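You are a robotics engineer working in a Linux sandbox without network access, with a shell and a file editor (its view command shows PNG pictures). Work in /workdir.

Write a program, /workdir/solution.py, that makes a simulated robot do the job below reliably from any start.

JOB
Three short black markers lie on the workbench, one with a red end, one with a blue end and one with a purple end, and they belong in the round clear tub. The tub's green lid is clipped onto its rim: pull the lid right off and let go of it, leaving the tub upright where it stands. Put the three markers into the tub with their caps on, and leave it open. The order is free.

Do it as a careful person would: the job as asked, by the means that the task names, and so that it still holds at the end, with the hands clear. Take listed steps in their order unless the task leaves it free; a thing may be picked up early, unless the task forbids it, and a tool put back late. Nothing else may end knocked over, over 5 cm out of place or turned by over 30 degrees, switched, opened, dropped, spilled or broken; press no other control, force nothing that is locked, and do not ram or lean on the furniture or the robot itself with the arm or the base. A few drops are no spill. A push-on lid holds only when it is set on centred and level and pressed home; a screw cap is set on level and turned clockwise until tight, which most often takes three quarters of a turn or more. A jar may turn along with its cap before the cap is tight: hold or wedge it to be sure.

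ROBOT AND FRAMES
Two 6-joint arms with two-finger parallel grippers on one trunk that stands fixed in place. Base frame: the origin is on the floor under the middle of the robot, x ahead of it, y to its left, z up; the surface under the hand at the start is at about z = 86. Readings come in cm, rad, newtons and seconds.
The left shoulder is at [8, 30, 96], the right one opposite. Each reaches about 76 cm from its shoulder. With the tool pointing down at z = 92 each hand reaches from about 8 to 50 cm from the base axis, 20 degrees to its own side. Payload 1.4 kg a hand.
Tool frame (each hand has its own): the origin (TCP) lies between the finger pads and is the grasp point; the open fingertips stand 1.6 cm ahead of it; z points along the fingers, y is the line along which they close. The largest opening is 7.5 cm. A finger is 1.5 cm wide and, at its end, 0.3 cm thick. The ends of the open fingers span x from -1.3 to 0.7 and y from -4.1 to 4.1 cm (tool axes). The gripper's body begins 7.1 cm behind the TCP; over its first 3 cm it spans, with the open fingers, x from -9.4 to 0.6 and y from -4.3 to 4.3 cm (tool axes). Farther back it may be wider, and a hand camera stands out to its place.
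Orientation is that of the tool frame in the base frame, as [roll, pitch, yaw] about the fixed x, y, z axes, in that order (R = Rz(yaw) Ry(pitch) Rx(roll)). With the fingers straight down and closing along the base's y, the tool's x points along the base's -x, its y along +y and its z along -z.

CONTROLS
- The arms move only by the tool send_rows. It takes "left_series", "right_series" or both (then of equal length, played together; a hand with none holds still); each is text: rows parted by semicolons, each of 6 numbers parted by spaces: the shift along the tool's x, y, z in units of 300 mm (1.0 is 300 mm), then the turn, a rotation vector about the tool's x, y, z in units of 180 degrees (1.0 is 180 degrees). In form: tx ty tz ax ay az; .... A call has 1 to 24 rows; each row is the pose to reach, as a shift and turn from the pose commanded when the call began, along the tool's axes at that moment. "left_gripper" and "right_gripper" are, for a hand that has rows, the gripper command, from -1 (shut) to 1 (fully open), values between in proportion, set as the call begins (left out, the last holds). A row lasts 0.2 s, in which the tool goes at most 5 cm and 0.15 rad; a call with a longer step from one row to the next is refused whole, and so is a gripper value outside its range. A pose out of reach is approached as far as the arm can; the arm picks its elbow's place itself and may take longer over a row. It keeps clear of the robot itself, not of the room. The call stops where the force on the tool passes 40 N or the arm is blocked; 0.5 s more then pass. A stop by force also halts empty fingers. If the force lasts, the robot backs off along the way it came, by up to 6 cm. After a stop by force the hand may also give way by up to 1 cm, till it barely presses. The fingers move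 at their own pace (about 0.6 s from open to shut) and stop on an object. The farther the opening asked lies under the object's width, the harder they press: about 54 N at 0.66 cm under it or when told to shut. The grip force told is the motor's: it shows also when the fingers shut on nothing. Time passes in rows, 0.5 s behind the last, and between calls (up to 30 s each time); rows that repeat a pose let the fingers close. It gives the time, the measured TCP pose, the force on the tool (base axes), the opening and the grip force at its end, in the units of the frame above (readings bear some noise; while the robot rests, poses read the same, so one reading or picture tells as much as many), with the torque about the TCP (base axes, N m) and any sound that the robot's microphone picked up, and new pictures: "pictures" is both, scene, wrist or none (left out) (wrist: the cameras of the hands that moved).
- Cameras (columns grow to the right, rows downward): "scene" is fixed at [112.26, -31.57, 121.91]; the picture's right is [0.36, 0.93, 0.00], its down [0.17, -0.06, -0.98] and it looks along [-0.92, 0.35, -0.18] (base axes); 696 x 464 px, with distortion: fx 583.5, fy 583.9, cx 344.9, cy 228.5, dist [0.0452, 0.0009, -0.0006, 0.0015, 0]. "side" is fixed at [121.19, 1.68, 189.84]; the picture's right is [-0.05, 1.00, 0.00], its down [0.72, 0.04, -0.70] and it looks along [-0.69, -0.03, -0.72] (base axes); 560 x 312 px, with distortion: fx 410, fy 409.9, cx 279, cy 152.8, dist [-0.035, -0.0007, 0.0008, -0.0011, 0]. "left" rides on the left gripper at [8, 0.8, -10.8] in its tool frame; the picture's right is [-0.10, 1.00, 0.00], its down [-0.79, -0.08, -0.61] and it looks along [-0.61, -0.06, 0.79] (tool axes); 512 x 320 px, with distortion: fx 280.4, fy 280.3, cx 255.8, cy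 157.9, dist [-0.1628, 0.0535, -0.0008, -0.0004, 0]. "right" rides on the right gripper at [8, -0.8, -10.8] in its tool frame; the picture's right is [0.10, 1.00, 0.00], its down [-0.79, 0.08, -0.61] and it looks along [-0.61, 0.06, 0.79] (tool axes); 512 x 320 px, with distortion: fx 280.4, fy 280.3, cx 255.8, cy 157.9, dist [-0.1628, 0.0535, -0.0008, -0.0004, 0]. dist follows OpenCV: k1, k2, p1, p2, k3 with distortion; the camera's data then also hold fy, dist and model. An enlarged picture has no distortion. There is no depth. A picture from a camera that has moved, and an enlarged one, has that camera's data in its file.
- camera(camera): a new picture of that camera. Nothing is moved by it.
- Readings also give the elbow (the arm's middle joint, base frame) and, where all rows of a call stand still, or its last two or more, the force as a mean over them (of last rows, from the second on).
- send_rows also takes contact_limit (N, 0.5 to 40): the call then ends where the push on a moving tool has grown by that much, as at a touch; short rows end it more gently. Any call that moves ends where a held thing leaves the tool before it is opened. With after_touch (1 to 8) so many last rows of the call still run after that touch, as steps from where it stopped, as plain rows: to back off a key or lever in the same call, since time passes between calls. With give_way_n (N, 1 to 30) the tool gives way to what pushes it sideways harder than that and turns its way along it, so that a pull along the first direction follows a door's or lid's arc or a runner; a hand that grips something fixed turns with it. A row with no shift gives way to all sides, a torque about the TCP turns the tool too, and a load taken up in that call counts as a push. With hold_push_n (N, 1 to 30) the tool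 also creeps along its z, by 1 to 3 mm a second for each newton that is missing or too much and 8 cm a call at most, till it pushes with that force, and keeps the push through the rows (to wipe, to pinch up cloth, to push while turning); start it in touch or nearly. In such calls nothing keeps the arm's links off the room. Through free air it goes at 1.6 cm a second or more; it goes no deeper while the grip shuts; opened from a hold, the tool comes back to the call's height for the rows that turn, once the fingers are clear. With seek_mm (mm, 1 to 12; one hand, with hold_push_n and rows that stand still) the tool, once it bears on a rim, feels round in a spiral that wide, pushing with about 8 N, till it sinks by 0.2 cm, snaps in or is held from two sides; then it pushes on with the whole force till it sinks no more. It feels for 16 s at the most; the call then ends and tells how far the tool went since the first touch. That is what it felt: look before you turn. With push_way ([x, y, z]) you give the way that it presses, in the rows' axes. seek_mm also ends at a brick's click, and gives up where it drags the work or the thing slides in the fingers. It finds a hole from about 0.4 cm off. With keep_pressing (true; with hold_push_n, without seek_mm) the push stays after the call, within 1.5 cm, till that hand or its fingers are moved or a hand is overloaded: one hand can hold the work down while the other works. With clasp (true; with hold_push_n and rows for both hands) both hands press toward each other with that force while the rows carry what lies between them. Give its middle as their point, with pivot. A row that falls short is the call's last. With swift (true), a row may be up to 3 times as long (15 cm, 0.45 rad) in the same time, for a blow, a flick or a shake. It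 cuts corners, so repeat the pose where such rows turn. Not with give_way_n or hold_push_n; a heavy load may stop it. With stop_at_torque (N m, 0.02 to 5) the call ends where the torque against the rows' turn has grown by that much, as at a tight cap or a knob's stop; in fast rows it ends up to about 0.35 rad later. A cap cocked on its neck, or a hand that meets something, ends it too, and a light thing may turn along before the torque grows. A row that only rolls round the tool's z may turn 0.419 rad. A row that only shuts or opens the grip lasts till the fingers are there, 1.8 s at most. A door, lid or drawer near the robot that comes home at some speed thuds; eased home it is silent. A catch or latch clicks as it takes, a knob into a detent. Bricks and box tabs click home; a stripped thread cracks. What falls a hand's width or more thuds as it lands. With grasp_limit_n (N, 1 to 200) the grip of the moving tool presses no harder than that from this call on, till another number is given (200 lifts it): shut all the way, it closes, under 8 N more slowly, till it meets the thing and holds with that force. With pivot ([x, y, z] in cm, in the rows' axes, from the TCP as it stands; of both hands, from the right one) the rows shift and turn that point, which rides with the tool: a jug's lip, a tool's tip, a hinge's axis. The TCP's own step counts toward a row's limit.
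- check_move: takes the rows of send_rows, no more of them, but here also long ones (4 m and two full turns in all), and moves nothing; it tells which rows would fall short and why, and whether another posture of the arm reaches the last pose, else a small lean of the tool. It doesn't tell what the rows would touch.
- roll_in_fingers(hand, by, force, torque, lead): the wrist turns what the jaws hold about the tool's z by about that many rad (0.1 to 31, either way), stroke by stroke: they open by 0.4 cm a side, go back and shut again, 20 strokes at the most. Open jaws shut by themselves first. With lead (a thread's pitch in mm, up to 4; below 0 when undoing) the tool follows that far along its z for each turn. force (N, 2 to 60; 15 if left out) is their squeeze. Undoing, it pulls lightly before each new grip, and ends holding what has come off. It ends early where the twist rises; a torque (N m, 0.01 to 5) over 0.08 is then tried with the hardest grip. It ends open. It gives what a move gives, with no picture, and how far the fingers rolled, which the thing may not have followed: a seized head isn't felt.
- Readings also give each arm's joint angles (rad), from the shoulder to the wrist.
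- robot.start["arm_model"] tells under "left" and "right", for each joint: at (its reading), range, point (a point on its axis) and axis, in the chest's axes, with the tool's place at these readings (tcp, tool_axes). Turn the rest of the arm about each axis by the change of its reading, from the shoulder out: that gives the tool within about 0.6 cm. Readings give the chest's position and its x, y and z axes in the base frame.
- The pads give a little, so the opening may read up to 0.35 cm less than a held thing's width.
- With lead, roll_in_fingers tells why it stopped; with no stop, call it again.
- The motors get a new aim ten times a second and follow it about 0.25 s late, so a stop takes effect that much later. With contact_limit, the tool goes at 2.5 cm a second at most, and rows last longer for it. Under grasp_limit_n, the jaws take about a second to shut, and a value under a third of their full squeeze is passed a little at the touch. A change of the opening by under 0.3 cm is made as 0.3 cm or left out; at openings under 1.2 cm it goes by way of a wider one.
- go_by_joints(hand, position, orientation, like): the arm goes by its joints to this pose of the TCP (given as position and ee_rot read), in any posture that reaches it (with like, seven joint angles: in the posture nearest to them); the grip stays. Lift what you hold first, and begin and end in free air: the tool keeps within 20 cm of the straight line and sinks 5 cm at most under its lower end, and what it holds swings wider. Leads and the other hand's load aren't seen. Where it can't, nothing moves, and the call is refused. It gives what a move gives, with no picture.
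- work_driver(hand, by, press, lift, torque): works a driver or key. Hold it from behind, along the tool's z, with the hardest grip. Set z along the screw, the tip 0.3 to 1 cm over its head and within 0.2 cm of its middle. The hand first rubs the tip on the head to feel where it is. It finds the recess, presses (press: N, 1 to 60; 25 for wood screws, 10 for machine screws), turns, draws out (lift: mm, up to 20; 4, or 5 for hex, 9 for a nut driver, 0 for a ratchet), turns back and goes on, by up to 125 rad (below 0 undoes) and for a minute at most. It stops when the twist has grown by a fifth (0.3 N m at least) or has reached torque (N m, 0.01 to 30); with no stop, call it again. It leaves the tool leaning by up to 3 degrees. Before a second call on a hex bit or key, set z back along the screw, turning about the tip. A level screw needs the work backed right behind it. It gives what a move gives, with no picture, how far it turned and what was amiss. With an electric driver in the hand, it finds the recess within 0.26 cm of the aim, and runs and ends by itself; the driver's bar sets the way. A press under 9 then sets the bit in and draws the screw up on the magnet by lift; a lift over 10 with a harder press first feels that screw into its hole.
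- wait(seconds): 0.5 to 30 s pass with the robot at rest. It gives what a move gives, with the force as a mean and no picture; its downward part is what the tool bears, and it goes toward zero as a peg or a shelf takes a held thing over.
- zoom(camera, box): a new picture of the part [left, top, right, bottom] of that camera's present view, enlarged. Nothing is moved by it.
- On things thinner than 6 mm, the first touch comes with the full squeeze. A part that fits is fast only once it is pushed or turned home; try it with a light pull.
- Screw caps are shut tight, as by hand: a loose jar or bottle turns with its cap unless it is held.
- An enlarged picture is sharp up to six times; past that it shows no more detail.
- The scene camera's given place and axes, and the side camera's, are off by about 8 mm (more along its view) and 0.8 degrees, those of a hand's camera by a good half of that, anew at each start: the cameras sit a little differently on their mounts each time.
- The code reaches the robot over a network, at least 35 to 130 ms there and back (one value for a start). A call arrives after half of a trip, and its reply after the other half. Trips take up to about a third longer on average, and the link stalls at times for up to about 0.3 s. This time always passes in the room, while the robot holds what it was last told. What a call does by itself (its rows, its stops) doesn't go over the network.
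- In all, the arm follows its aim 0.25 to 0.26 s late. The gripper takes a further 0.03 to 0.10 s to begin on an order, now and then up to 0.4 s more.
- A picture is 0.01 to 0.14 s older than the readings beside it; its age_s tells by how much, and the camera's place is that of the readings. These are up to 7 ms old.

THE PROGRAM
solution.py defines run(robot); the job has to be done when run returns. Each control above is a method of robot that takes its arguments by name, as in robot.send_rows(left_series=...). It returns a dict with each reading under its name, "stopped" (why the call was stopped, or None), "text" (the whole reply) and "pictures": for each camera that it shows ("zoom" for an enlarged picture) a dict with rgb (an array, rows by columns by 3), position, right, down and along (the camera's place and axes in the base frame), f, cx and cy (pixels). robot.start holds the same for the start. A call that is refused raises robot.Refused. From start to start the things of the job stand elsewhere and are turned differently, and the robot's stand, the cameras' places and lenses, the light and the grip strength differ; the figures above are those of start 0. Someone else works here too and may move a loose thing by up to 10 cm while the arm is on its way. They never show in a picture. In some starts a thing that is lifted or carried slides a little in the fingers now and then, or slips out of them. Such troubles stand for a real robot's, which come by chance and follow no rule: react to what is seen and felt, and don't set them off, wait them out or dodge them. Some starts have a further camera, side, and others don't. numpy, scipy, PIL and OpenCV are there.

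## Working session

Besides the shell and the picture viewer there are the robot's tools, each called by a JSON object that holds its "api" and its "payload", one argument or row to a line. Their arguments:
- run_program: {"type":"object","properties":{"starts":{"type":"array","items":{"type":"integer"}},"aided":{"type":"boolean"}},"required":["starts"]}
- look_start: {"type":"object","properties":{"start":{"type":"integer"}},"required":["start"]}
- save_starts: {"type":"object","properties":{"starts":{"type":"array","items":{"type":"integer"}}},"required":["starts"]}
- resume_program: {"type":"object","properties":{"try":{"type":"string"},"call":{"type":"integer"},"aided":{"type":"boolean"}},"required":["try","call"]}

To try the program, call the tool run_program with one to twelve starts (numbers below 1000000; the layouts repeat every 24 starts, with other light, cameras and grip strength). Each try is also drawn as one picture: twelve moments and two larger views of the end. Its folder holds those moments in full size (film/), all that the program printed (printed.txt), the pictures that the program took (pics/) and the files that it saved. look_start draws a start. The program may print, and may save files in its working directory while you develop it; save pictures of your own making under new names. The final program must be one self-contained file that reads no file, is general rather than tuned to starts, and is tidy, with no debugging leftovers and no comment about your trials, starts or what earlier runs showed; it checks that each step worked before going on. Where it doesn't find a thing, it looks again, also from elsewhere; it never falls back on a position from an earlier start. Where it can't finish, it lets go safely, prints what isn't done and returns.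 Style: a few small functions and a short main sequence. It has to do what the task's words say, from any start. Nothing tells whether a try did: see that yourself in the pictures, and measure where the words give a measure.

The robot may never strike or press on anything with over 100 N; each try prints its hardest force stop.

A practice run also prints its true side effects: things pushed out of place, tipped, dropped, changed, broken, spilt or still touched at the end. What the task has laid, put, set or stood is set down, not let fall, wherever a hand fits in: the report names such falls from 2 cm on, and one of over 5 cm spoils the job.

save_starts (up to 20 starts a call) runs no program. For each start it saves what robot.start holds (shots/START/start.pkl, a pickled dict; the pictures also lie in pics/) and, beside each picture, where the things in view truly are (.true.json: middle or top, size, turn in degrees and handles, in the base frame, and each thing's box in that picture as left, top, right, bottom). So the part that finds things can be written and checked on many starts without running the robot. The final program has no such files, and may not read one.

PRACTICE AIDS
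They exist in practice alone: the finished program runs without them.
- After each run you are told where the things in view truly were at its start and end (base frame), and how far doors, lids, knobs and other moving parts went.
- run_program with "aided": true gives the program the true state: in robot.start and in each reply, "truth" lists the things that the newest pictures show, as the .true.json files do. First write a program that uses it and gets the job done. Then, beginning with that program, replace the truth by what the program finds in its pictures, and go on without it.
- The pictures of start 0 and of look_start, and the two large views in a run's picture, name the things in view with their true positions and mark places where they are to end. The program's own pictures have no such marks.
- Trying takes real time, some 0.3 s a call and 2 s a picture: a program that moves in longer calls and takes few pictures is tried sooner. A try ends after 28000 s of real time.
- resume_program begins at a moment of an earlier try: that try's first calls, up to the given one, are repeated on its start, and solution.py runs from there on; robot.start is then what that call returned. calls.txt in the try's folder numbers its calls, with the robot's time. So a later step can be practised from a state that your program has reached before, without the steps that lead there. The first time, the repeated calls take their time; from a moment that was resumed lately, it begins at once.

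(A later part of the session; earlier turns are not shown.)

View /workdir/v/a.png

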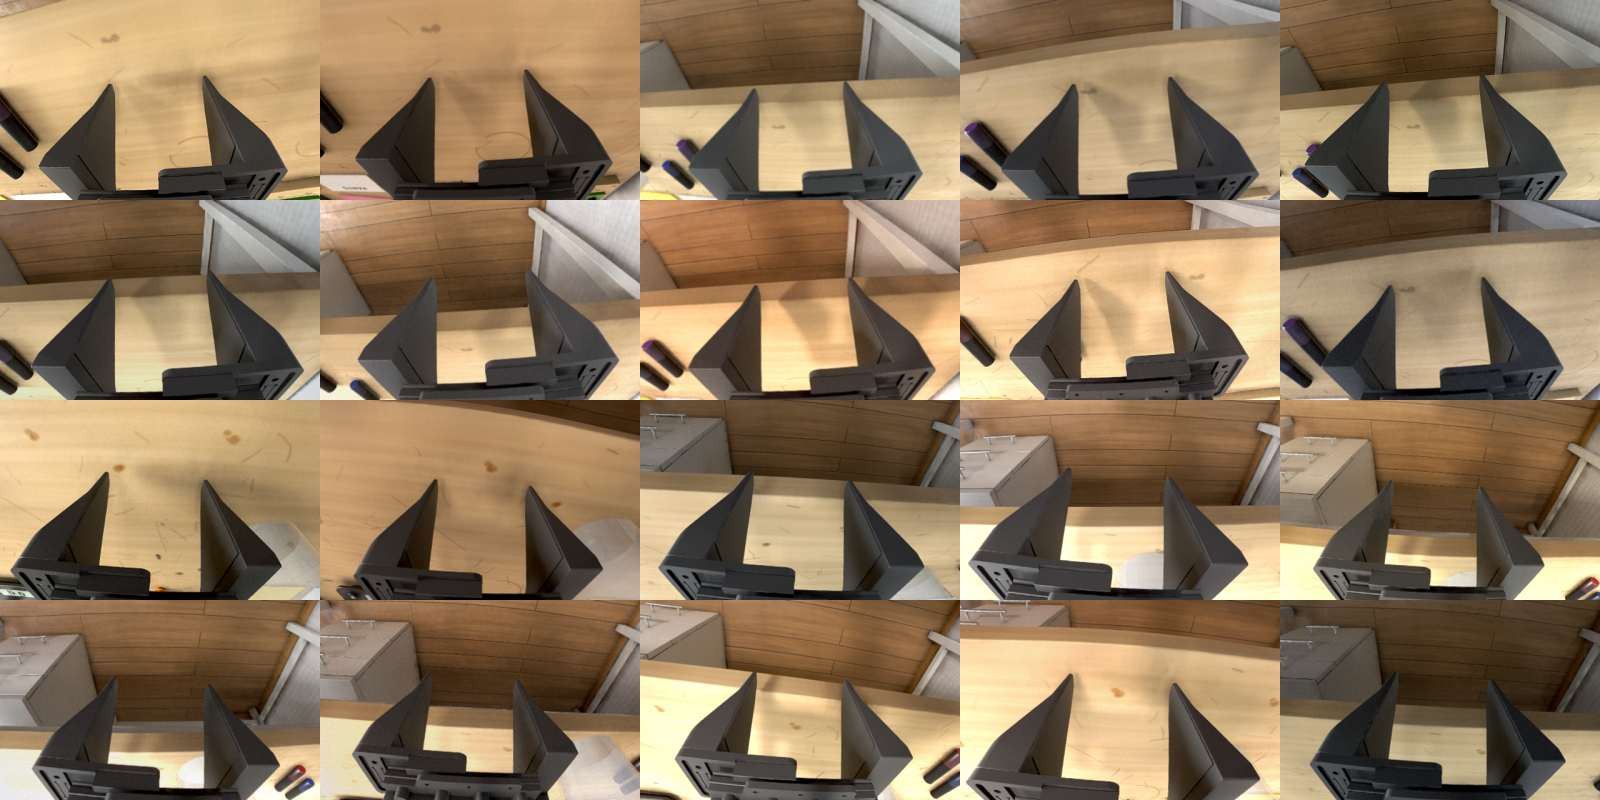

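```bash
cd /workdir; ls; cat kin.py lib.py exp.py
```

```text
dev.py
e1.py
e2.py
e3.py
e4.py
e5.py
e6.py
e7.py
e8.py
exp.py
ident.py
kin.py
lib.py
mk.sh
mont.py
pics
runs
shots
show.py
solution.py
start0
truth.py
v
vis.py
import numpy as np, pickle
from scipy.spatial.transform import Rotation as Rot
from scipy.optimize import least_squares
M=pickle.load(open('/workdir/shots/0/start.pkl','rb'))['arm_model']
CH=np.array([0,0,96.])
J=[0,1,3,4,5,6]
def fk(h,q,pts=False):
    m=M[h]; R=np.eye(3); t=np.zeros(3); P=[]
    for j,a in zip(J,q):
        p=np.array(m['point'][j]); P.append(R@p+t+CH)
        r=Rot.from_rotvec(np.array(m['axis'][j])*(a-m['at'][j])).as_matrix()
        t=t+R@(p-r@p); R=R@r
    out=R@np.array(m['tcp'])+t+CH, R@np.array(m['tool_axes']).T
    return out+(P,) if pts else out
def ik(h,p,R,q0=None):
    m=M[h]; lo,hi=np.array(m['range'])[J].T
    if q0 is None: q0=np.array(m['at'])[J]
    def f(q):
        a,b=fk(h,q); return np.r_[a-p,20*Rot.from_matrix(b@R.T).as_rotvec()]
    r=least_squares(f,np.clip(q0,lo+1e-3,hi-1e-3),bounds=(lo,hi),xtol=1e-4)
    return r.x,np.linalg.norm(r.fun),min((r.x-lo).min(),(hi-r.x).min())
def tool(yaw,pitch,roll=0):
    "z along heading yaw, pitched down by pitch (deg); roll 0: x down/back, y level"
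    a,b=np.radians([yaw,pitch])
    z=np.array([np.cos(a)*np.cos(b),np.sin(a)*np.cos(b),-np.sin(b)]); y=np.array([-np.sin(a),np.cos(a),0])
    return np.c_[np.cross(y,z),y,z]@Rot.from_euler('z',roll,degrees=True).as_matrix()
if __name__=='__main__':
  np.set_printoptions(precision=2,suppress=True,linewidth=200)
  for c in [(50,-12),(40,-8.5),(61,-14.6),(45,-25.5),(55,-27),(60,-9.5)]:
    print('tub',c)
    for h,yaws in(('right',range(-30,121,15)),('left',range(-135,1,15))):
      for name,pitch,roll,z,back in(('B+',0,90,95.5,6.9),('B-',0,-90,95.5,6.9),('A45',45,0,94,4.8),('A30',30,0,94,4.8)):
        row=[]
        for yaw in yaws:
            d=np.array([np.cos(np.radians(yaw)),np.sin(np.radians(yaw)),0])
            p=np.r_[c,z]-d*back
            q,e,m=ik(h,p,tool(yaw,pitch,roll))
            row.append(f'{yaw}:{np.degrees(m):3.0f}' if e<0.1 else f'{yaw}: - ')
        print('  ',h,name,' '.join(row))
def jac(h,q):
    p,R=fk(h,q); Jm=np.zeros((6,6))
    for i in range(6):
        d=np.array(q,float); d[i]+=1e-5; a,b=fk(h,d)
        Jm[:3,i]=(a-p)/1e-5/100; Jm[3:,i]=Rot.from_matrix(b@R.T).as_rotvec()/1e-5
    return Jm
import numpy as np, cv2
from scipy.spatial.transform import Rotation as Rot
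from scipy.optimize import least_squares
np.set_printoptions(precision=2,suppress=True,linewidth=200)
def tool(yaw,pitch,roll=0):
    a,b=np.radians([yaw,pitch])
    z=np.array([np.cos(a)*np.cos(b),np.sin(a)*np.cos(b),-np.sin(b)]); y=np.array([-np.sin(a),np.cos(a),0])
    return np.c_[np.cross(y,z),y,z]@Rot.from_euler('z',roll,degrees=True).as_matrix()
def hd(yaw): return np.array([np.cos(np.radians(yaw)),np.sin(np.radians(yaw)),0])
UP=np.array([0,0,1.])
class Rig:
    def __init__(s,robot):
        s.r=robot; s.now=dict(robot.start); s.truth=robot.start.get('truth')
    def call(s,name,**k):
        o=getattr(s.r,name)(**k)
        s.now.update(o)
        if o.get('truth'): s.truth=o['truth']
        if o.get('stopped'): print('   STOP',o['stopped'])
        if 'sound' in o['text']: print('   SOUND',[l for l in o['text'].split('\n') if 'sound' in l])
        return o
    def pose(s,h): return np.array(s.now[h+'_position']),Rot.from_euler('xyz',s.now[h+'_ee_rot']).as_matrix()
    def thing(s,n='parts tub'):
        return [t for t in s.truth if t['name']==n][0]
    def log(s,tag='',hands=('left','right')):
        out=f"{tag} t={s.now['t']}"
        for h in hands:
            out+=f" | {h[0]} p{np.array(s.now[h+'_position'])} f{np.array(s.now[h+'_wrist_force'])} o{s.now[h+'_opening']} g{s.now[h+'_gripper_force']}"
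        if s.truth:
            for t in s.truth:
                if t['name'] in('parts tub','parts tub lid'): out+=f" | {t['name'][-3:]} {t['centre']} y{t['yaw']} t{t['tilt']}"
        print(out)
    def rows(s,h,d,rv,n,hold=0):
        R=s.pose(h)[1]; d=R.T@np.array(d,float); rv=R.T@np.array(rv,float)
        fr=[(i+1)/n for i in range(n)]+[1]*hold
        return '; '.join(' '.join(f'{v:.5f}' for v in np.r_[d*f/30,rv*f/np.pi]) for f in fr)
    def shift(s,h,d=(0,0,0),rv=(0,0,0),step=3,grip=None,hold=0,**k):
        n=int(max(1,np.ceil(np.linalg.norm(d)/step),np.ceil(np.linalg.norm(rv)/0.13)))
        n=min(n,24-hold)
        k[h+'_series']=s.rows(h,d,rv,n,hold)
        if grip is not None: k[h+'_gripper']=float(np.clip(grip/3.75-1,-1,1))
        return s.call('send_rows',**k)
    def both(s,dl,dr,n,hold=0,**k):
        return s.call('send_rows',left_series=s.rows('left',dl,(0,0,0),n,hold),right_series=s.rows('right',dr,(0,0,0),n,hold),**k)
    def goto(s,h,p,R=None,it=1,**k):
        for _ in range(it):
            a,b=s.pose(h)
            rv=np.zeros(3) if R is None else Rot.from_matrix(R@b.T).as_rotvec()
            o=s.shift(h,np.array(p)-a,rv,**k)
        return o
    def joints(s,h,p,R):
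        return s.call('go_by_joints',hand=h,position=[float(v) for v in p],orientation=[float(v) for v in Rot.from_matrix(R).as_euler('xyz')])
    def pic(s,c): return s.call('camera',camera=c)['pictures'][c]
    def zoomat(s,c,p,size):
        P=s.cams[c]; d=np.array(p)-P['position']; z=d@P['along']
        u,v=P['cx']+P['f']*(d@P['right'])/z,P['cy']+P['f']*(d@P['down'])/z; w=P['f']*size/z/2
        H,W=P['shape']
        b=[max(0,u-w*1.5),max(0,v-w),min(W,u+w*1.5),min(H,v+w)]
        return s.call('zoom',camera=c,box=[int(x) for x in b])['pictures']['zoom']
    cams={'scene':dict(position=np.array([112.26,-31.57,121.91]),right=np.array([0.3584,0.9336,0.]),down=np.array([0.168,-0.0645,-0.9837]),along=np.array([-0.9183,0.3525,-0.18]),f=583.5,cx=344.9,cy=228.5,shape=(464,696))}
def angles(R,h):
    z=R[:,2]; 
    return np.array([np.degrees(np.arctan2(z[1],z[0])),-np.degrees(np.arcsin(z[2])),np.degrees(np.arcsin(R[2,0] if h=='left' else R[2,1]))])
def log(g,tag,hands=('left','right')):
    o=f'{tag:5s}'
    for h in hands:
        p,R=g.pose(h); o+=f"|{h[0]} {p.round(1)} a{angles(R,h).round(0)} f{np.array(g.now[h+'_wrist_force']).round(0)} o{g.now[h+'_opening']} g{g.now[h+'_gripper_force']:.0f}"
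    for t in g.truth or []:
        if t['name'] in('parts tub','parts tub lid'): o+=f"|{t['name'][-3:]} {t['centre']} t{t['tilt']}"
    print(o.replace('. ',' ').replace('.]',']').replace('  ',' ').replace('  ',' ').replace(',',''))
def see(g,h,c0):
    c,n,q=fit_lid(g.pic(h),np.array(c0)); p,R=g.pose(h)
    print(f'   see {h} c{c} tilt{np.degrees(n[:2])} q{q:.2f} in tool {R.T@(c-p)} n {R.T@n}'); return c,n
def turn(v): return Rot.from_rotvec(v).as_matrix()
def between(a,b): return Rot.from_matrix(b@a.T).as_rotvec()
class Rig2(Rig):
    def __init__(s,robot,cmd=None):
        Rig.__init__(s,robot); s.cmd={h:s.pose(h) for h in('left','right')}
        if cmd: s.cmd={h:(np.array(c[:3]),turn(c[3:])) for h,c in cmd.items()}
    def dump(s): print('CMD',{h:[round(float(v),3) for v in np.r_[p,Rot.from_matrix(R).as_rotvec()]] for h,(p,R) in s.cmd.items()})
    def joints(s,h,p,R):
        o=Rig.joints(s,h,p,R); s.cmd[h]=(np.array(p),R); return o
    def move(s,step=3,hold=1,grip={},**k):
        tg={h:k.pop(h) for h in('left','right') if h in k}
        for h in grip: tg.setdefault(h,s.cmd[h]); k[h+'_gripper']=float(np.clip(grip[h]/3.75-1,-1,1))
        dl={h:(s.cmd[h][1].T@(p-s.cmd[h][0]),s.cmd[h][1].T@between(s.cmd[h][1],R)) for h,(p,R) in tg.items()}
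        n=int(min(24-hold,max([1]+[np.ceil(max(np.linalg.norm(d)/step,np.linalg.norm(r)/0.12)) for d,r in dl.values()])))
        for h,(d,r) in dl.items(): k[h+'_series']='; '.join(' '.join(f'{v:.5f}' for v in np.r_[d/30,r/np.pi]*min(1,(i+1)/n)) for i in range(n+hold))
        o=s.call('send_rows',**k)
        s.cmd.update(tg)
        if o['stopped']: s.cmd={h:s.pose(h) for h in s.cmd}
        return o
    def by(s,h,d=(0,0,0),rv=(0,0,0)): return s.cmd[h][0]+np.array(d),turn(np.array(rv,float))@s.cmd[h][1]
    def reach(s,it=3,tol=0.15,**k):
        tg={h:k.pop(h) for h in('left','right') if h in k}
        for i in range(it):
            err={h:(p-s.pose(h)[0],between(s.pose(h)[1],R)) for h,(p,R) in tg.items()}
            if i and all(np.linalg.norm(d)<tol for d,r in err.values()): break
            s.move(**{h:s.by(h,*e) for h,e in err.items()},**k)
TIP=np.array([-0.3,0,1.6])
import pickle
DATA=[]
def rec(g,tag):
    DATA.append((tag,{k:v for k,v in g.now.items() if k not in('pictures','arm_model')},dict(g.cmd))); pickle.dump(DATA,open('data.pkl','wb')); log(g,tag)
```

```bash
cd /workdir; cat vis.py; cat e8.py; cat dev.py show.py truth.py mont.py mk.sh; ls runs
```

```text
LID_R,LID_H=5.85,1.1
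def axes(P): return np.array([P['right'],P['down'],P['along']],float)
def intr(P): return np.array([[P['f'],0,P['cx']],[0,P.get('fy',P['f']),P['cy']],[0,0,1.]]),np.array(P.get('dist',np.zeros(5)),float)
def rays(P,uv):
    K,D=intr(P)
    n=cv2.undistortPointsIter(np.array(uv,float).reshape(-1,1,2),K,D,None,None,(3,30,1e-7)).reshape(-1,2)
    d=np.c_[n,np.ones(len(n))]@axes(P)
    return d/np.linalg.norm(d,axis=1,keepdims=True)
def project(P,X):
    K,D=intr(P); c=(np.array(X,float).reshape(-1,3)-P['position'])@axes(P).T
    c[:,2]=np.maximum(c[:,2],0.5*np.linalg.norm(c[:,:2],axis=1)+1e-3)
    return cv2.projectPoints(c,np.zeros(3),np.zeros(3),K,D)[0].reshape(-1,2)
def greenness(rgb):
    f=cv2.GaussianBlur(rgb.astype(np.float32),(0,0),0.7); r,g,b=f[...,0],f[...,1],f[...,2]
    return np.where((b>0.5*g)&(b<1.1*g),(g-r)/(g+r+20),0)
def lid_edge(P,thr=0.17):
    s=greenness(P['rgb']); k=3
    m=(cv2.resize(s,None,fx=k,fy=k,interpolation=cv2.INTER_LINEAR)>thr).astype(np.uint8)
    cs=cv2.findContours(m,cv2.RETR_EXTERNAL,cv2.CHAIN_APPROX_NONE)[0]
    c=(max(cs,key=cv2.contourArea)[::4,0]+0.5)/k-0.5
    H,W=s.shape
    return c[(c[:,0]>2)&(c[:,0]<W-3)&(c[:,1]>2)&(c[:,1]<H-3)]
def frame(n):
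    n=np.array(n,float)/np.linalg.norm(n); a=np.cross([0,1,0.01],n); a/=np.linalg.norm(a)
    return np.array([a,np.cross(n,a),n])
def rims(c,n,N=360):
    a=np.linspace(0,2*np.pi,N,endpoint=False); F=frame(n)
    ring=np.c_[np.cos(a),np.sin(a),0*a]@F
    return [c+ring*(LID_R-0.04)+F[2]*(LID_H/2-0.04),c+ring*LID_R-F[2]*LID_H/2]
def lid_outline(c,n,o):
    F=frame(n); v=F@(o-c); mid=np.arctan2(v[1],v[0]); half=np.arccos(min(0.99,LID_R/np.hypot(v[0],v[1]))) if np.hypot(v[0],v[1])>LID_R else 0.01
    def arc(a,b,r,h):
        t=np.linspace(a,b,40); return np.c_[r*np.cos(t),r*np.sin(t),0*t+h]
    end=mid-half+(2*np.pi if v[2]>LID_H/2 else 0)
    return c+np.vstack([arc(mid-half,mid+half,LID_R,-LID_H/2),arc(mid+half,end,LID_R-0.03,LID_H/2-0.03)])@F
def fit_lid(P,c0,n0=(0,0,1),w=(0.3,3)):
    d=rays(P,lid_edge(P)); o=np.array(P['position']); V=frame(d.mean(0))
    flat=lambda X:(lambda q:P['f']*q[:,:2]/np.maximum(q[:,2:],0.05*np.linalg.norm(q,axis=1,keepdims=True)))(X@V.T)
    pts=flat(d)
    def res(x):
        poly=flat(lid_outline(x[:3],[x[3],x[4],1],o)-o)
        a=poly[None]; e=np.roll(poly,-1,0)[None]-a; p=pts[:,None]-a
        t=np.clip((p*e).sum(2)/((e*e).sum(2)+1e-9),0,1)
        dist=np.linalg.norm(p-t[...,None]*e,axis=2).min(1)
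        cross=((p[...,1]>0)!=(p[...,1]>e[...,1]))&(p[...,0]<p[...,1]*e[...,0]/(e[...,1]+1e-12))
        return np.r_[np.where(cross.sum(1)%2,-dist,dist),w[0]*(x[:3]-c0),w[1]*(x[3:]-np.array(n0[:2]))]
    best=None
    for dz in(0,-1,1):
        x=np.r_[c0+UP*dz,n0[:2]].astype(float)
        for sc in(20,4,1): r=least_squares(res,x,loss='cauchy',f_scale=sc,x_scale=[1,1,1,.1,.1],max_nfev=25); x=r.x
        if best is None or r.cost<best.cost: best=r
    x=best.x; n=np.r_[x[3:],1]; e=np.abs(best.fun[:-5])
    return x[:3],n/np.linalg.norm(n),np.mean(e<1.2)
def draw_lid(P,c,n):
    im=cv2.resize(P['rgb'][:,:,::-1],None,fx=2,fy=2,interpolation=cv2.INTER_CUBIC)
    for r in rims(c,n,120):
        for u in project(P,r): cv2.circle(im,(int(u[0]*2+1),int(u[1]*2+1)),1,(0,0,255),-1)
    return im
def run(robot):
    g=Rig(robot); c=np.array([51.7,-12.4,97])
    for o in(5.5,6.2,7.0):
        r=g.shift('left',grip=o,hold=3); log(g,'open'); print([k for k in r if not k.startswith(('left','right'))])
        g.call('zoom',camera='left',box=[120,40,390,220]); g.zoomat('scene',c-UP*2,13)
import json,glob
exec(open('/workdir/lib.py').read()); exec(open('/workdir/vis.py').read())
from mont import mont
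def load(run,name):
    f=glob.glob(f'/workdir/runs/{run}*/pics/{name}*.png')[0]
    P={k:(np.array(v) if isinstance(v,list) else v) for k,v in json.load(open(f[:-3]+'json')).items()}
    P['rgb']=cv2.imread(f)[:,:,::-1].copy(); return P
import sys,glob,cv2,os
from mont import mont
run=sorted(glob.glob('/workdir/runs/*'))[-1] if sys.argv[1]=='-' else glob.glob(f'/workdir/runs/{sys.argv[1]}*')[0]
pat=sys.argv[2]; cols=int(sys.argv[3]); last=int(sys.argv[4]) if len(sys.argv)>4 else 99
fs=sorted(f for p in pat.split(',') for f in glob.glob(f'{run}/pics/{p}.png') if not os.path.basename(f).startswith('000'))[-last:]
w=min(600,1500//cols)
print(run)
if fs: cv2.imwrite('/workdir/v/a.png',mont([cv2.imread(f) for f in fs],cols,w,int(w*0.64),[os.path.basename(f)[:-4] for f in fs]))
import json,glob,sys
def truth(s):
    seen=[]
    for f in sorted(glob.glob(f'/workdir/shots/{s}/pics/*.true.json')):
        for t in json.load(open(f))['things']:
            if not any(t['name']==u['name'] and t['centre']==u['centre'] for u in seen): seen.append(t)
    return seen
if __name__=='__main__':
  import pickle
  for s in range(24):
    st=pickle.load(open(f'shots/{s}/start.pkl','rb'))
    print('==',s,st['left_position'],st['right_position'],st['chest position'],[ (c,list(map(float,p['position']))) for c,p in st['pictures'].items() if c in('scene','side')])
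    T=truth(s)
    for t in T:
        if t['name'] in('parts tub','mini marker','marker cap','parts tub lid'): print('  ',t['name'],t['centre'],t.get('size'),t.get('yaw'),t.get('foot_top_z'))
    print('   others:',[(t['name'],t['centre'][:2]) for t in T if t['name'] not in('parts tub','mini marker','marker cap','parts tub lid')])
import cv2,numpy as np
def mont(ims,cols,w,h,labels=None):
    out=[]
    for i,im in enumerate(ims):
        s=min(w/im.shape[1],h/im.shape[0])
        r=cv2.resize(im,None,fx=s,fy=s,interpolation=cv2.INTER_AREA if s<1 else cv2.INTER_CUBIC)
        c=np.zeros((h,w,3),np.uint8); c[:min(h,r.shape[0]),:min(w,r.shape[1])]=r[:h,:w]
        if labels: cv2.putText(c,str(labels[i]),(4,18),cv2.FONT_HERSHEY_SIMPLEX,0.6,(0,255,255),2)
        out.append(c)
    while len(out)%cols: out.append(np.zeros((h,w,3),np.uint8))
    return np.vstack([np.hstack(out[i:i+cols]) for i in range(0,len(out),cols)])
#!/bin/bash
cat /workdir/lib.py /workdir/vis.py /workdir/exp.py $1 > /workdir/solution.py
003_start0
004_start0
005_start0
006_start0
007_start0
008_start0
009_start0
010_start0
011_start0
012_start0
013_start0
```

View /workdir/start0/pics/000_scene.png

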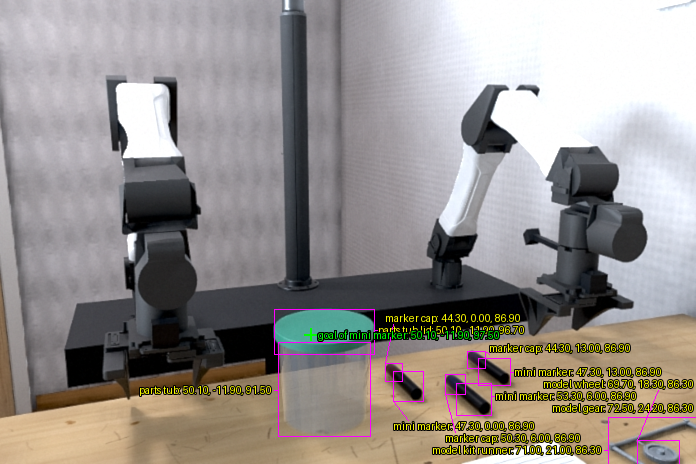

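```bash
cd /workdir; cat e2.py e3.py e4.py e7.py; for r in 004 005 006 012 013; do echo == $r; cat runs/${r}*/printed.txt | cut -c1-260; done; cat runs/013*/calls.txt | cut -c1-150
```

```text
def run(robot):
    g=Rig(robot); c=np.array([50.1,-11.9,0])
    g.goto('left',c-hd(-95)*8.0+UP*95.2,tool(-95,0,-90),it=2,hold=2); g.log('L')
    g.goto('right',c-hd(72)*6.5+UP*93.8,tool(72,25,0),it=2,hold=2); g.log('R')
    g.pic('left'); g.zoomat('scene',c+UP*95,13)
    for i in range(5):
        g.shift('right',hd(72)*0.4,hold=1); g.log('r',['right'])
    g.pic('right'); g.zoomat('scene',c+UP*95,13)
    for i in range(8):
        g.shift('left',hd(-95)*0.4,hold=1); g.log('l')
    g.pic('left'); g.zoomat('scene',c+UP*95,13)
def run(robot):
    g=Rig(robot); c=np.array([50.5,-11.9,0])
    g.both(hd(-100)*1.5-UP*0.4,hd(76)*3+UP*0.4,6,2); g.log('push')
    g.pic('left')
    for o in(1.3,1.8,2.4,3.2):
        g.shift('left',grip=o,hold=3); g.log('open')
        if o>1.5: g.pic('left')
    g.zoomat('scene',c+UP*95,13)
def run(robot):
    g=Rig(robot); c=np.array([50.1,-11.9,96.65])
    RL,RR=tool(-97,-8,-90),tool(75,25,0)
    cl,_=see(g,'left',c); cr,_=see(g,'right',c)
    for gap in(2.0,0.5):
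        pl=cl-UP*1.75-hd(-97)*(5.35+gap)-RL[:,2]*1.6-RL[:,0]*-0.3
        pr=cr-UP*3.2-hd(75)*(4.5+gap)-RR[:,2]*1.6-RR[:,0]*-0.3
        g.goto('left',pl,RL,it=2,hold=1); g.goto('right',pr,RR,it=2,hold=1); log(g,'pre')
        cl,_=see(g,'left',cl); cr,_=see(g,'right',cr)
    pl=cl-UP*1.75-hd(-97)*5.35-RL[:,2]*1.6-RL[:,0]*-0.3
    pr=cr-UP*3.2-hd(75)*4.5-RR[:,2]*1.6-RR[:,0]*-0.3
    for i in range(7):
        duo(g,{'left':keep(g,'left',pl,RL,0.9,.7),'right':keep(g,'right',pr,RR,0.9,.7)}); log(g,'push')
    see(g,'left',cl); g.zoomat('scene',c-UP*2,13)
    for o in(1.3,1.8,2.4,3.2):
        g.shift('left',grip=o,hold=3); log(g,'open')
        if o>1.5: see(g,'left',cl)
    g.zoomat('scene',c-UP*2,13)
def run(robot):
    g=Rig2(robot,{'left': [46.895, -5.026, 98.222, -0.383, 2.092, -1.977], 'right': [51.796, -16.347, 99.58, -0.568, 2.566, 0.153]})
    c=np.array([50.1,-11.9,96.7]); u=hd(-70)
    p0,R0=g.pose('right')
    for i in range(7):
        p,R=g.pose('right'); e=(p0-p)*[1,1,0]
        g.move(right=g.by('right',e-UP*1.2,between(R,R0)),step=0.6); rec(g,'press')
    g.move(left=g.by('left',UP*0.5))
    for i in range(4):
        g.move(left=g.by('left',u*0.8),step=0.4); rec(g,'in')
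    see(g,'left',[50.68,-13.22,98.37])
    g.move(grip={'left':0},hold=4); rec(g,'pinch')
    see(g,'left',[50.68,-13.22,98.37]); g.zoomat('scene',c-UP*2,14); g.dump()
== 004
up t=1.6 | l p[ 36.66  29.96 100.14] f[-1.4  0.4 -2.7] o7.5 g0.0 | r p[ 36.81 -30.12 100.09] f[-1.3  0.7 -2.4] o7.5 g0.1 | tub [50.1, -11.9, 91.5] y95.0 t0 | lid [50.1, -11.9, 96.7] y95.0 t0
L t=3.1 | l p[ 51.36   2.01 102.88] f[-2.6  0.4  2.2] o7.5 g0.1 | r p[ 36.82 -30.11 100.1 ] f[-0.2  0.6 -2.7] o7.5 g0.1 | tub [50.1, -11.9, 91.5] y95.0 t0 | lid [50.1, -11.9, 96.7] y95.0 t0
R t=4.4 | l p[ 51.34   2.05 102.64] f[-3.   0.6  1.2] o7.5 g0.0 | r p[ 46.17 -24.21 100.75] f[ 7.  -2.2  2.7] o7.5 g0.1 | tub [50.1, -11.9, 91.5] y95.0 t0 | lid [50.1, -11.9, 96.7] y95.0 t0
t: 4.4
left_position: [51.34, 2.05, 102.64]
left_ee_rot: [-1.567, 0.017, 3.061]
left_wrist_force: [-3.0, 0.6, 1.2]
left_ft_torque: [-0.01, -0.04, 0.06]
left_opening: 7.5
left_gripper_force: 0.0
left_joint angles: [0.225, 0.866, 0.0, 1.381, -0.7, 0.147, 1.576]
left_elbow: [27.49, 25.0, 113.08]
right_position: [46.17, -24.21, 100.75]
right_ee_rot: [3.131, 0.953, -1.892]
right_wrist_force: [7.0, -2.2, 2.7]
right_ft_torque: [-0.08, 0.15, -0.04]
right_opening: 7.5
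right_gripper_force: 0.1
right_joint angles: [-0.127, 0.314, 0.0, 1.497, 1.084, 0.641, -1.258]
right_elbow: [16.1, -31.29, 121.09]
chest position: [-0.02, -0.0, 96.0]
chest axes: [[1.0, 0.0, 0.0], [0.0, 1.0, 0.0], [0.0, 0.0, 1.0]]
L t=7.2 | l p[51.04 -0.94 95.99] f[-5.1  1.4  2.1] o0.0 g41.1 | r p[ 46.17 -24.23 100.73] f[ 4.  -0.7  1.8] o7.5 g0.1 | tub [50.1, -11.9, 91.5] y95.0 t0 | lid [50.1, -11.9, 96.7] y95.0 t0
R t=9.9 | l p[51.04 -0.95 96.  ] f[-5.1  3.   1.9] o0.0 g41.6 | r p[ 47.32 -20.49  93.79] f[-0.3 -1.5  1.1] o7.5 g0.0 | tub [50.1, -11.9, 91.5] y95.0 t0 | lid [50.1, -11.9, 96.7] y95.0 t0
t: 9.9
left_position: [51.04, -0.95, 96.0]
left_ee_rot: [-1.567, -0.007, 3.053]
left_wrist_force: [-5.1, 3.0, 1.9]
left_mean force: [-5.0, 2.34, 2.07]
left_ft_torque: [0.0, -0.01, 0.0]
left_opening: 0.0
left_gripper_force: 41.6
left_joint angles: [0.283, 1.026, 0.0, 1.37, -0.845, 0.194, 1.597]
left_elbow: [29.58, 23.11, 109.71]
right_position: [47.32, -20.49, 93.79]
right_ee_rot: [-3.138, 0.96, -1.888]
right_wrist_force: [-0.3, -1.5, 1.1]
right_mean force: [1.16, -1.22, 2.05]
right_ft_torque: [0.04, 0.06, 0.03]
right_opening: 7.5
right_gripper_force: 0.0
right_joint angles: [-0.026, 0.339, 0.0, 1.758, 0.653, 0.67, -1.087]
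right_elbow: [16.8, -30.29, 120.91]
right joints allow a turn about the tool's z of: [3.316, -0.873]
chest position: [-0.02, -0.0, 96.0]
chest axes: [[1.0, 0.0, 0.0], [0.0, 1.0, 0.0], [0.0, 0.0, 1.0]]
== 005
L t=12.5 | l p[50.89 -3.98 95.18] f[-5.2  2.6  1.7] o0.0 g41.9 | r p[ 47.31 -20.48  93.77] f[ 0.1 -0.6  1.3] o7.5 g0.1 | tub [50.1, -11.9, 91.5] y95.0 t0 | lid [50.1, -11.9, 96.7] y95.0 t0
R t=15.1 | l p[50.9  -3.98 95.19] f[-5.5  2.1  2. ] o0.0 g41.3 | r p[ 47.98 -18.11  93.59] f[ 0.2 -1.4  1.7] o7.5 g0.1 | tub [50.1, -11.9, 91.5] y95.0 t0 | lid [50.1, -11.9, 96.7] y95.0 t0
r t=16.3 | r p[ 48.11 -17.65  93.73] f[ 0.8 -0.6  0.1] o7.5 g0.0 | tub [50.1, -11.9, 91.5] y95.0 t0 | lid [50.1, -11.9, 96.7] y95.0 t0
r t=17.3 | r p[ 48.18 -17.18  93.84] f[ 0.  -1.6  0.6] o7.5 g0.0 | tub [50.1, -11.9, 91.5] y95.0 t0 | lid [50.1, -11.9, 96.7] y95.0 t0
r t=18.4 | r p[ 48.27 -16.84  93.92] f[-2.1  0.   0.8] o7.5 g0.1 | tub [50.1, -11.7, 91.5] y96.0 t0 | lid [50.1, -11.7, 96.7] y96.0 t0
r t=19.4 | r p[ 48.33 -16.44  93.94] f[-1.  -0.8  0.8] o7.5 g0.0 | tub [50.2, -11.3, 91.5] y96.0 t0 | lid [50.2, -11.3, 96.7] y96.0 t0
r t=20.3 | r p[ 48.4  -16.17  93.86] f[-2.8 -1.2  0.3] o7.5 g0.0 | tub [50.3, -11.1, 91.5] y97.0 t0 | lid [50.3, -11.1, 96.7] y97.0 t0
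l t=21.5 | l p[50.89 -4.04 95.17] f[-4.2  2.9  1.4] o0.0 g41.3 | r p[ 48.4  -16.17  93.85] f[-2.1 -1.2  1.3] o7.5 g0.0 | tub [50.3, -11.1, 91.5] y97.0 t0 | lid [50.3, -11.1, 96.7] y97.0 t0
l t=22.5 | l p[50.94 -4.16 95.24] f[-6.3  4.3  0.9] o0.0 g41.5 | r p[ 48.43 -16.21  93.81] f[-1.6 -0.7  1.1] o7.5 g0.1 | tub [50.3, -11.2, 91.5] y96.0 t0 | lid [50.3, -11.2, 96.7] y96.0 t0
l t=23.5 | l p[51.03 -4.26 95.23] f[-5.9  4.1  1.9] o0.0 g41.6 | r p[ 48.46 -16.25  93.77] f[-2.  -0.6  0.8] o7.5 g0.0 | tub [50.4, -11.2, 91.5] y96.0 t0 | lid [50.4, -11.3, 96.7] y96.0 t0
l t=24.5 | l p[51.15 -4.51 95.38] f[-6.3  6.1  1.7] o0.0 g41.6 | r p[ 48.54 -16.42  93.75] f[-2.2 -2.6  0.5] o7.5 g0.1 | tub [50.5, -11.4, 91.5] y95.0 t1 | lid [50.5, -11.5, 96.8] y95.0 t1
l t=25.5 | l p[51.2  -4.69 95.48] f[-5.5  6.6  0.7] o0.0 g41.3 | r p[ 48.59 -16.54  93.69] f[-2.4 -3.3  1.1] o7.5 g0.0 | tub [50.6, -11.5, 91.6] y95.0 t2 | lid [50.5, -11.7, 96.8] y95.0 t2
l t=26.5 | l p[51.34 -4.92 95.57] f[-6.3  6.   2.9] o0.0 g41.8 | r p[ 48.65 -16.69  93.65] f[-1.7 -2.6  0.7] o7.5 g0.0 | tub [50.7, -11.7, 91.6] y95.0 t2 | lid [50.6, -11.9, 96.8] y95.0 t2
l t=27.5 | l p[51.45 -5.17 95.65] f[-3.1  6.8  1.8] o0.0 g41.7 | r p[ 48.74 -16.88  93.61] f[-2.9 -2.3  0.7] o7.5 g0.1 | tub [50.8, -11.9, 91.7] y94.0 t3 | lid [50.7, -12.2, 96.9] y94.0 t3
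l t=28.4 | l p[51.5  -5.35 95.73] f[-5.   7.9  2.4] o0.0 g41.6 | r p[ 48.79 -17.    93.55] f[-2.1 -3.9  3. ] o7.5 g0.1 | tub [50.8, -12.1, 91.7] y94.0 t3 | lid [50.8, -12.3, 96.9] y94.0 t3
== 006
push t=30.6 | l p[52.46 -5.73 95.7 ] f[-2.9 11.4  3.1] o0.0 g41.1 | r p[ 49.12 -16.61  92.94] f[ -8.5 -10.9   2. ] o7.5 g0.2 | tub [51.6, -12.2, 91.7] y89.0 t2 | lid [51.5, -12.5, 96.9] y89.0 t2
open t=32.3 | l p[52.57 -5.72 95.8 ] f[-3.7 11.4  3.7] o1.24 g0.1 | r p[ 49.23 -16.52  92.91] f[ -6.7 -10.4   1.6] o7.5 g0.2 | tub [51.7, -12.1, 91.8] y89.0 t4 | lid [51.6, -12.5, 97.0] y89.0 t4
open t=33.7 | l p[52.61 -5.71 95.81] f[-1.  10.9  3. ] o1.73 g0.1 | r p[ 49.26 -16.51  92.9 ] f[ -7.1 -11.1   2. ] o7.5 g0.5 | tub [51.7, -12.1, 91.8] y89.0 t4 | lid [51.7, -12.5, 97.0] y89.0 t4
open t=35.4 | l p[52.66 -5.74 95.88] f[ 2.8 10.5  2.9] o2.38 g0.2 | r p[ 49.31 -16.51  92.91] f[ -7.3 -11.1   1.4] o7.5 g0.4 | tub [51.8, -12.1, 91.8] y89.0 t4 | lid [51.7, -12.5, 97.0] y89.0 t4
open t=37.1 | l p[52.65 -5.71 95.89] f[-1.2 11.4  3.8] o3.13 g0.1 | r p[ 49.33 -16.49  92.9 ] f[ -7.5 -10.8   2.1] o7.5 g0.0 | tub [51.8, -12.1, 91.8] y89.0 t4 | lid [51.7, -12.4, 97.0] y89.0 t4
== 012
open |l [52.7 -5.7 95.9] a[-92 -1 -2] f[-1 11 3] o3.52 g0|r [ 49.3 -16.5 92.9] a[67 30 2] f[-7 -9 1] o7.5 g0|tub [51.8 -12.1 91.8] t4|lid [51.7 -12.4 97.0] t4
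   see left c[ 49.46 -12.88  98.48] tilt[-2.5  0.3] q0.80 in tool [ 2.9  -2.61  7.34] n [ 0.01 -1.    0.01]
open |l [52.7 -5.7 95.7] a[-91 -1 -1] f[ 3 10 2] o3.89 g0|r [ 49.4 -16.5 92.9] a[67 30 2] f[-6 -9 2] o7.5 g0|tub [51.8 -12.1 91.8] t4|lid [51.8 -12.4 97.0] t4
   see left c[ 50.06 -12.91  98.23] tilt[-0.89 -2.74] q0.82 in tool [ 2.38 -2.5   7.34] n [-0.01 -1.    0.06]
open |l [52.7 -5.6 95.4] a[-91 -1 -1] f[ 2 10 2] o4.37 g0|r [ 49.4 -16.5 92.9] a[67 30 2] f[ -6 -11 2] o7.5 g0|tub [51.8 -12.1 91.8] t4|lid [51.8 -12.4 97.0] t4
   see left c[ 49.54 -12.59  98.26] tilt[-2.21 -1.63] q0.78 in tool [ 2.94 -2.76  7.05] n [ 0.02 -1.    0.04]
open |l [52.7 -5.6 95.4] a[-91 -1 -1] f[ 1 10 3] o4.9 g0|r [ 49.4 -16.4 92.9] a[67 30 2] f[ -5 -10 2] o7.5 g0|tub [51.9 -12.1 91.8] t4|lid [51.7 -12.6 97.1] t4
   see left c[ 50.09 -13.06  98.32] tilt[-0.99 -3.47] q0.82 in tool [ 2.4  -2.87  7.51] n [-0.   -1.    0.07]
== 013
open |l [52.7 -5.6 95.4] a[-91 -1 -1] f[ 2 10 2] o5.47 g0|r [ 49.4 -16.4 92.9] a[67 30 2] f[-6 -9 1] o7.5 g0|tub [51.9 -12.1 91.8] t4|lid [51.8 -12.6 97.2] t6
['stopped', 'text', 't', 'chest position', 'chest axes', 'truth', 'pictures']
open |l [52.7 -5.6 95.4] a[-91 -1 -1] f[ 1 10 3] o6.12 g0|r [ 49.4 -16.4 92.9] a[67 30 2] f[ -5 -10 2] o7.5 g0|tub [51.9 -12.1 91.8] t4|lid [51.7 -12.6 97.4] t8
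['stopped', 'text', 't', 'chest position', 'chest axes', 'truth', 'pictures']
open |l [52.7 -5.6 94.9] a[-91 0 -0] f[4 8 1] o7.0 g0|r [ 49.5 -16.3 92.9] a[67 30 1] f[ -5 -10 1] o7.5 g0|tub [51.9 -11.9 91.6] t1|lid [51.7 -12.5 97.4] t7
['stopped', 'text', 't', 'chest position', 'chest axes', 'truth', 'pictures']
1 1.6 s send_rows
2 3.1 s go_by_joints
3 4.4 s go_by_joints
4 6.0 s send_rows
5 7.2 s send_rows
6 8.8 s send_rows
7 9.9 s send_rows
8 11.3 s send_rows
9 12.5 s send_rows
10 13.9 s send_rows
11 15.1 s send_rows
12 15.2 s camera
13 15.3 s zoom
14 16.3 s send_rows
15 17.3 s send_rows
16 18.4 s send_rows
17 19.4 s send_rows
18 20.3 s send_rows
19 20.4 s camera
20 20.5 s zoom
21 21.5 s send_rows
22 22.5 s send_rows
23 23.5 s send_rows
24 24.5 s send_rows
25 25.5 s send_rows
26 26.5 s send_rows
27 27.5 s send_rows
28 28.4 s send_rows
29 30.6 s send_rows
30 30.7 s camera
31 32.3 s send_rows
32 33.7 s send_rows
33 33.8 s camera
34 35.4 s send_rows
35 35.5 s camera
36 37.1 s send_rows
37 37.2 s camera
38 37.3 s zoom
39 38.7 s send_rows
40 38.8 s camera
41 41.1 s send_rows
42 41.2 s camera
43 43.7 s send_rows
44 43.8 s camera
45 46.8 s send_rows
46 46.9 s camera
47 47.9 s zoom
48 47.9 s zoom
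49 49.5 s send_rows
50 49.6 s zoom
51 49.7 s zoom
52 51.3 s send_rows
53 51.4 s zoom
54 51.5 s zoom
55 53.1 s send_rows
56 53.2 s zoom
57 53.3 s zoom
```

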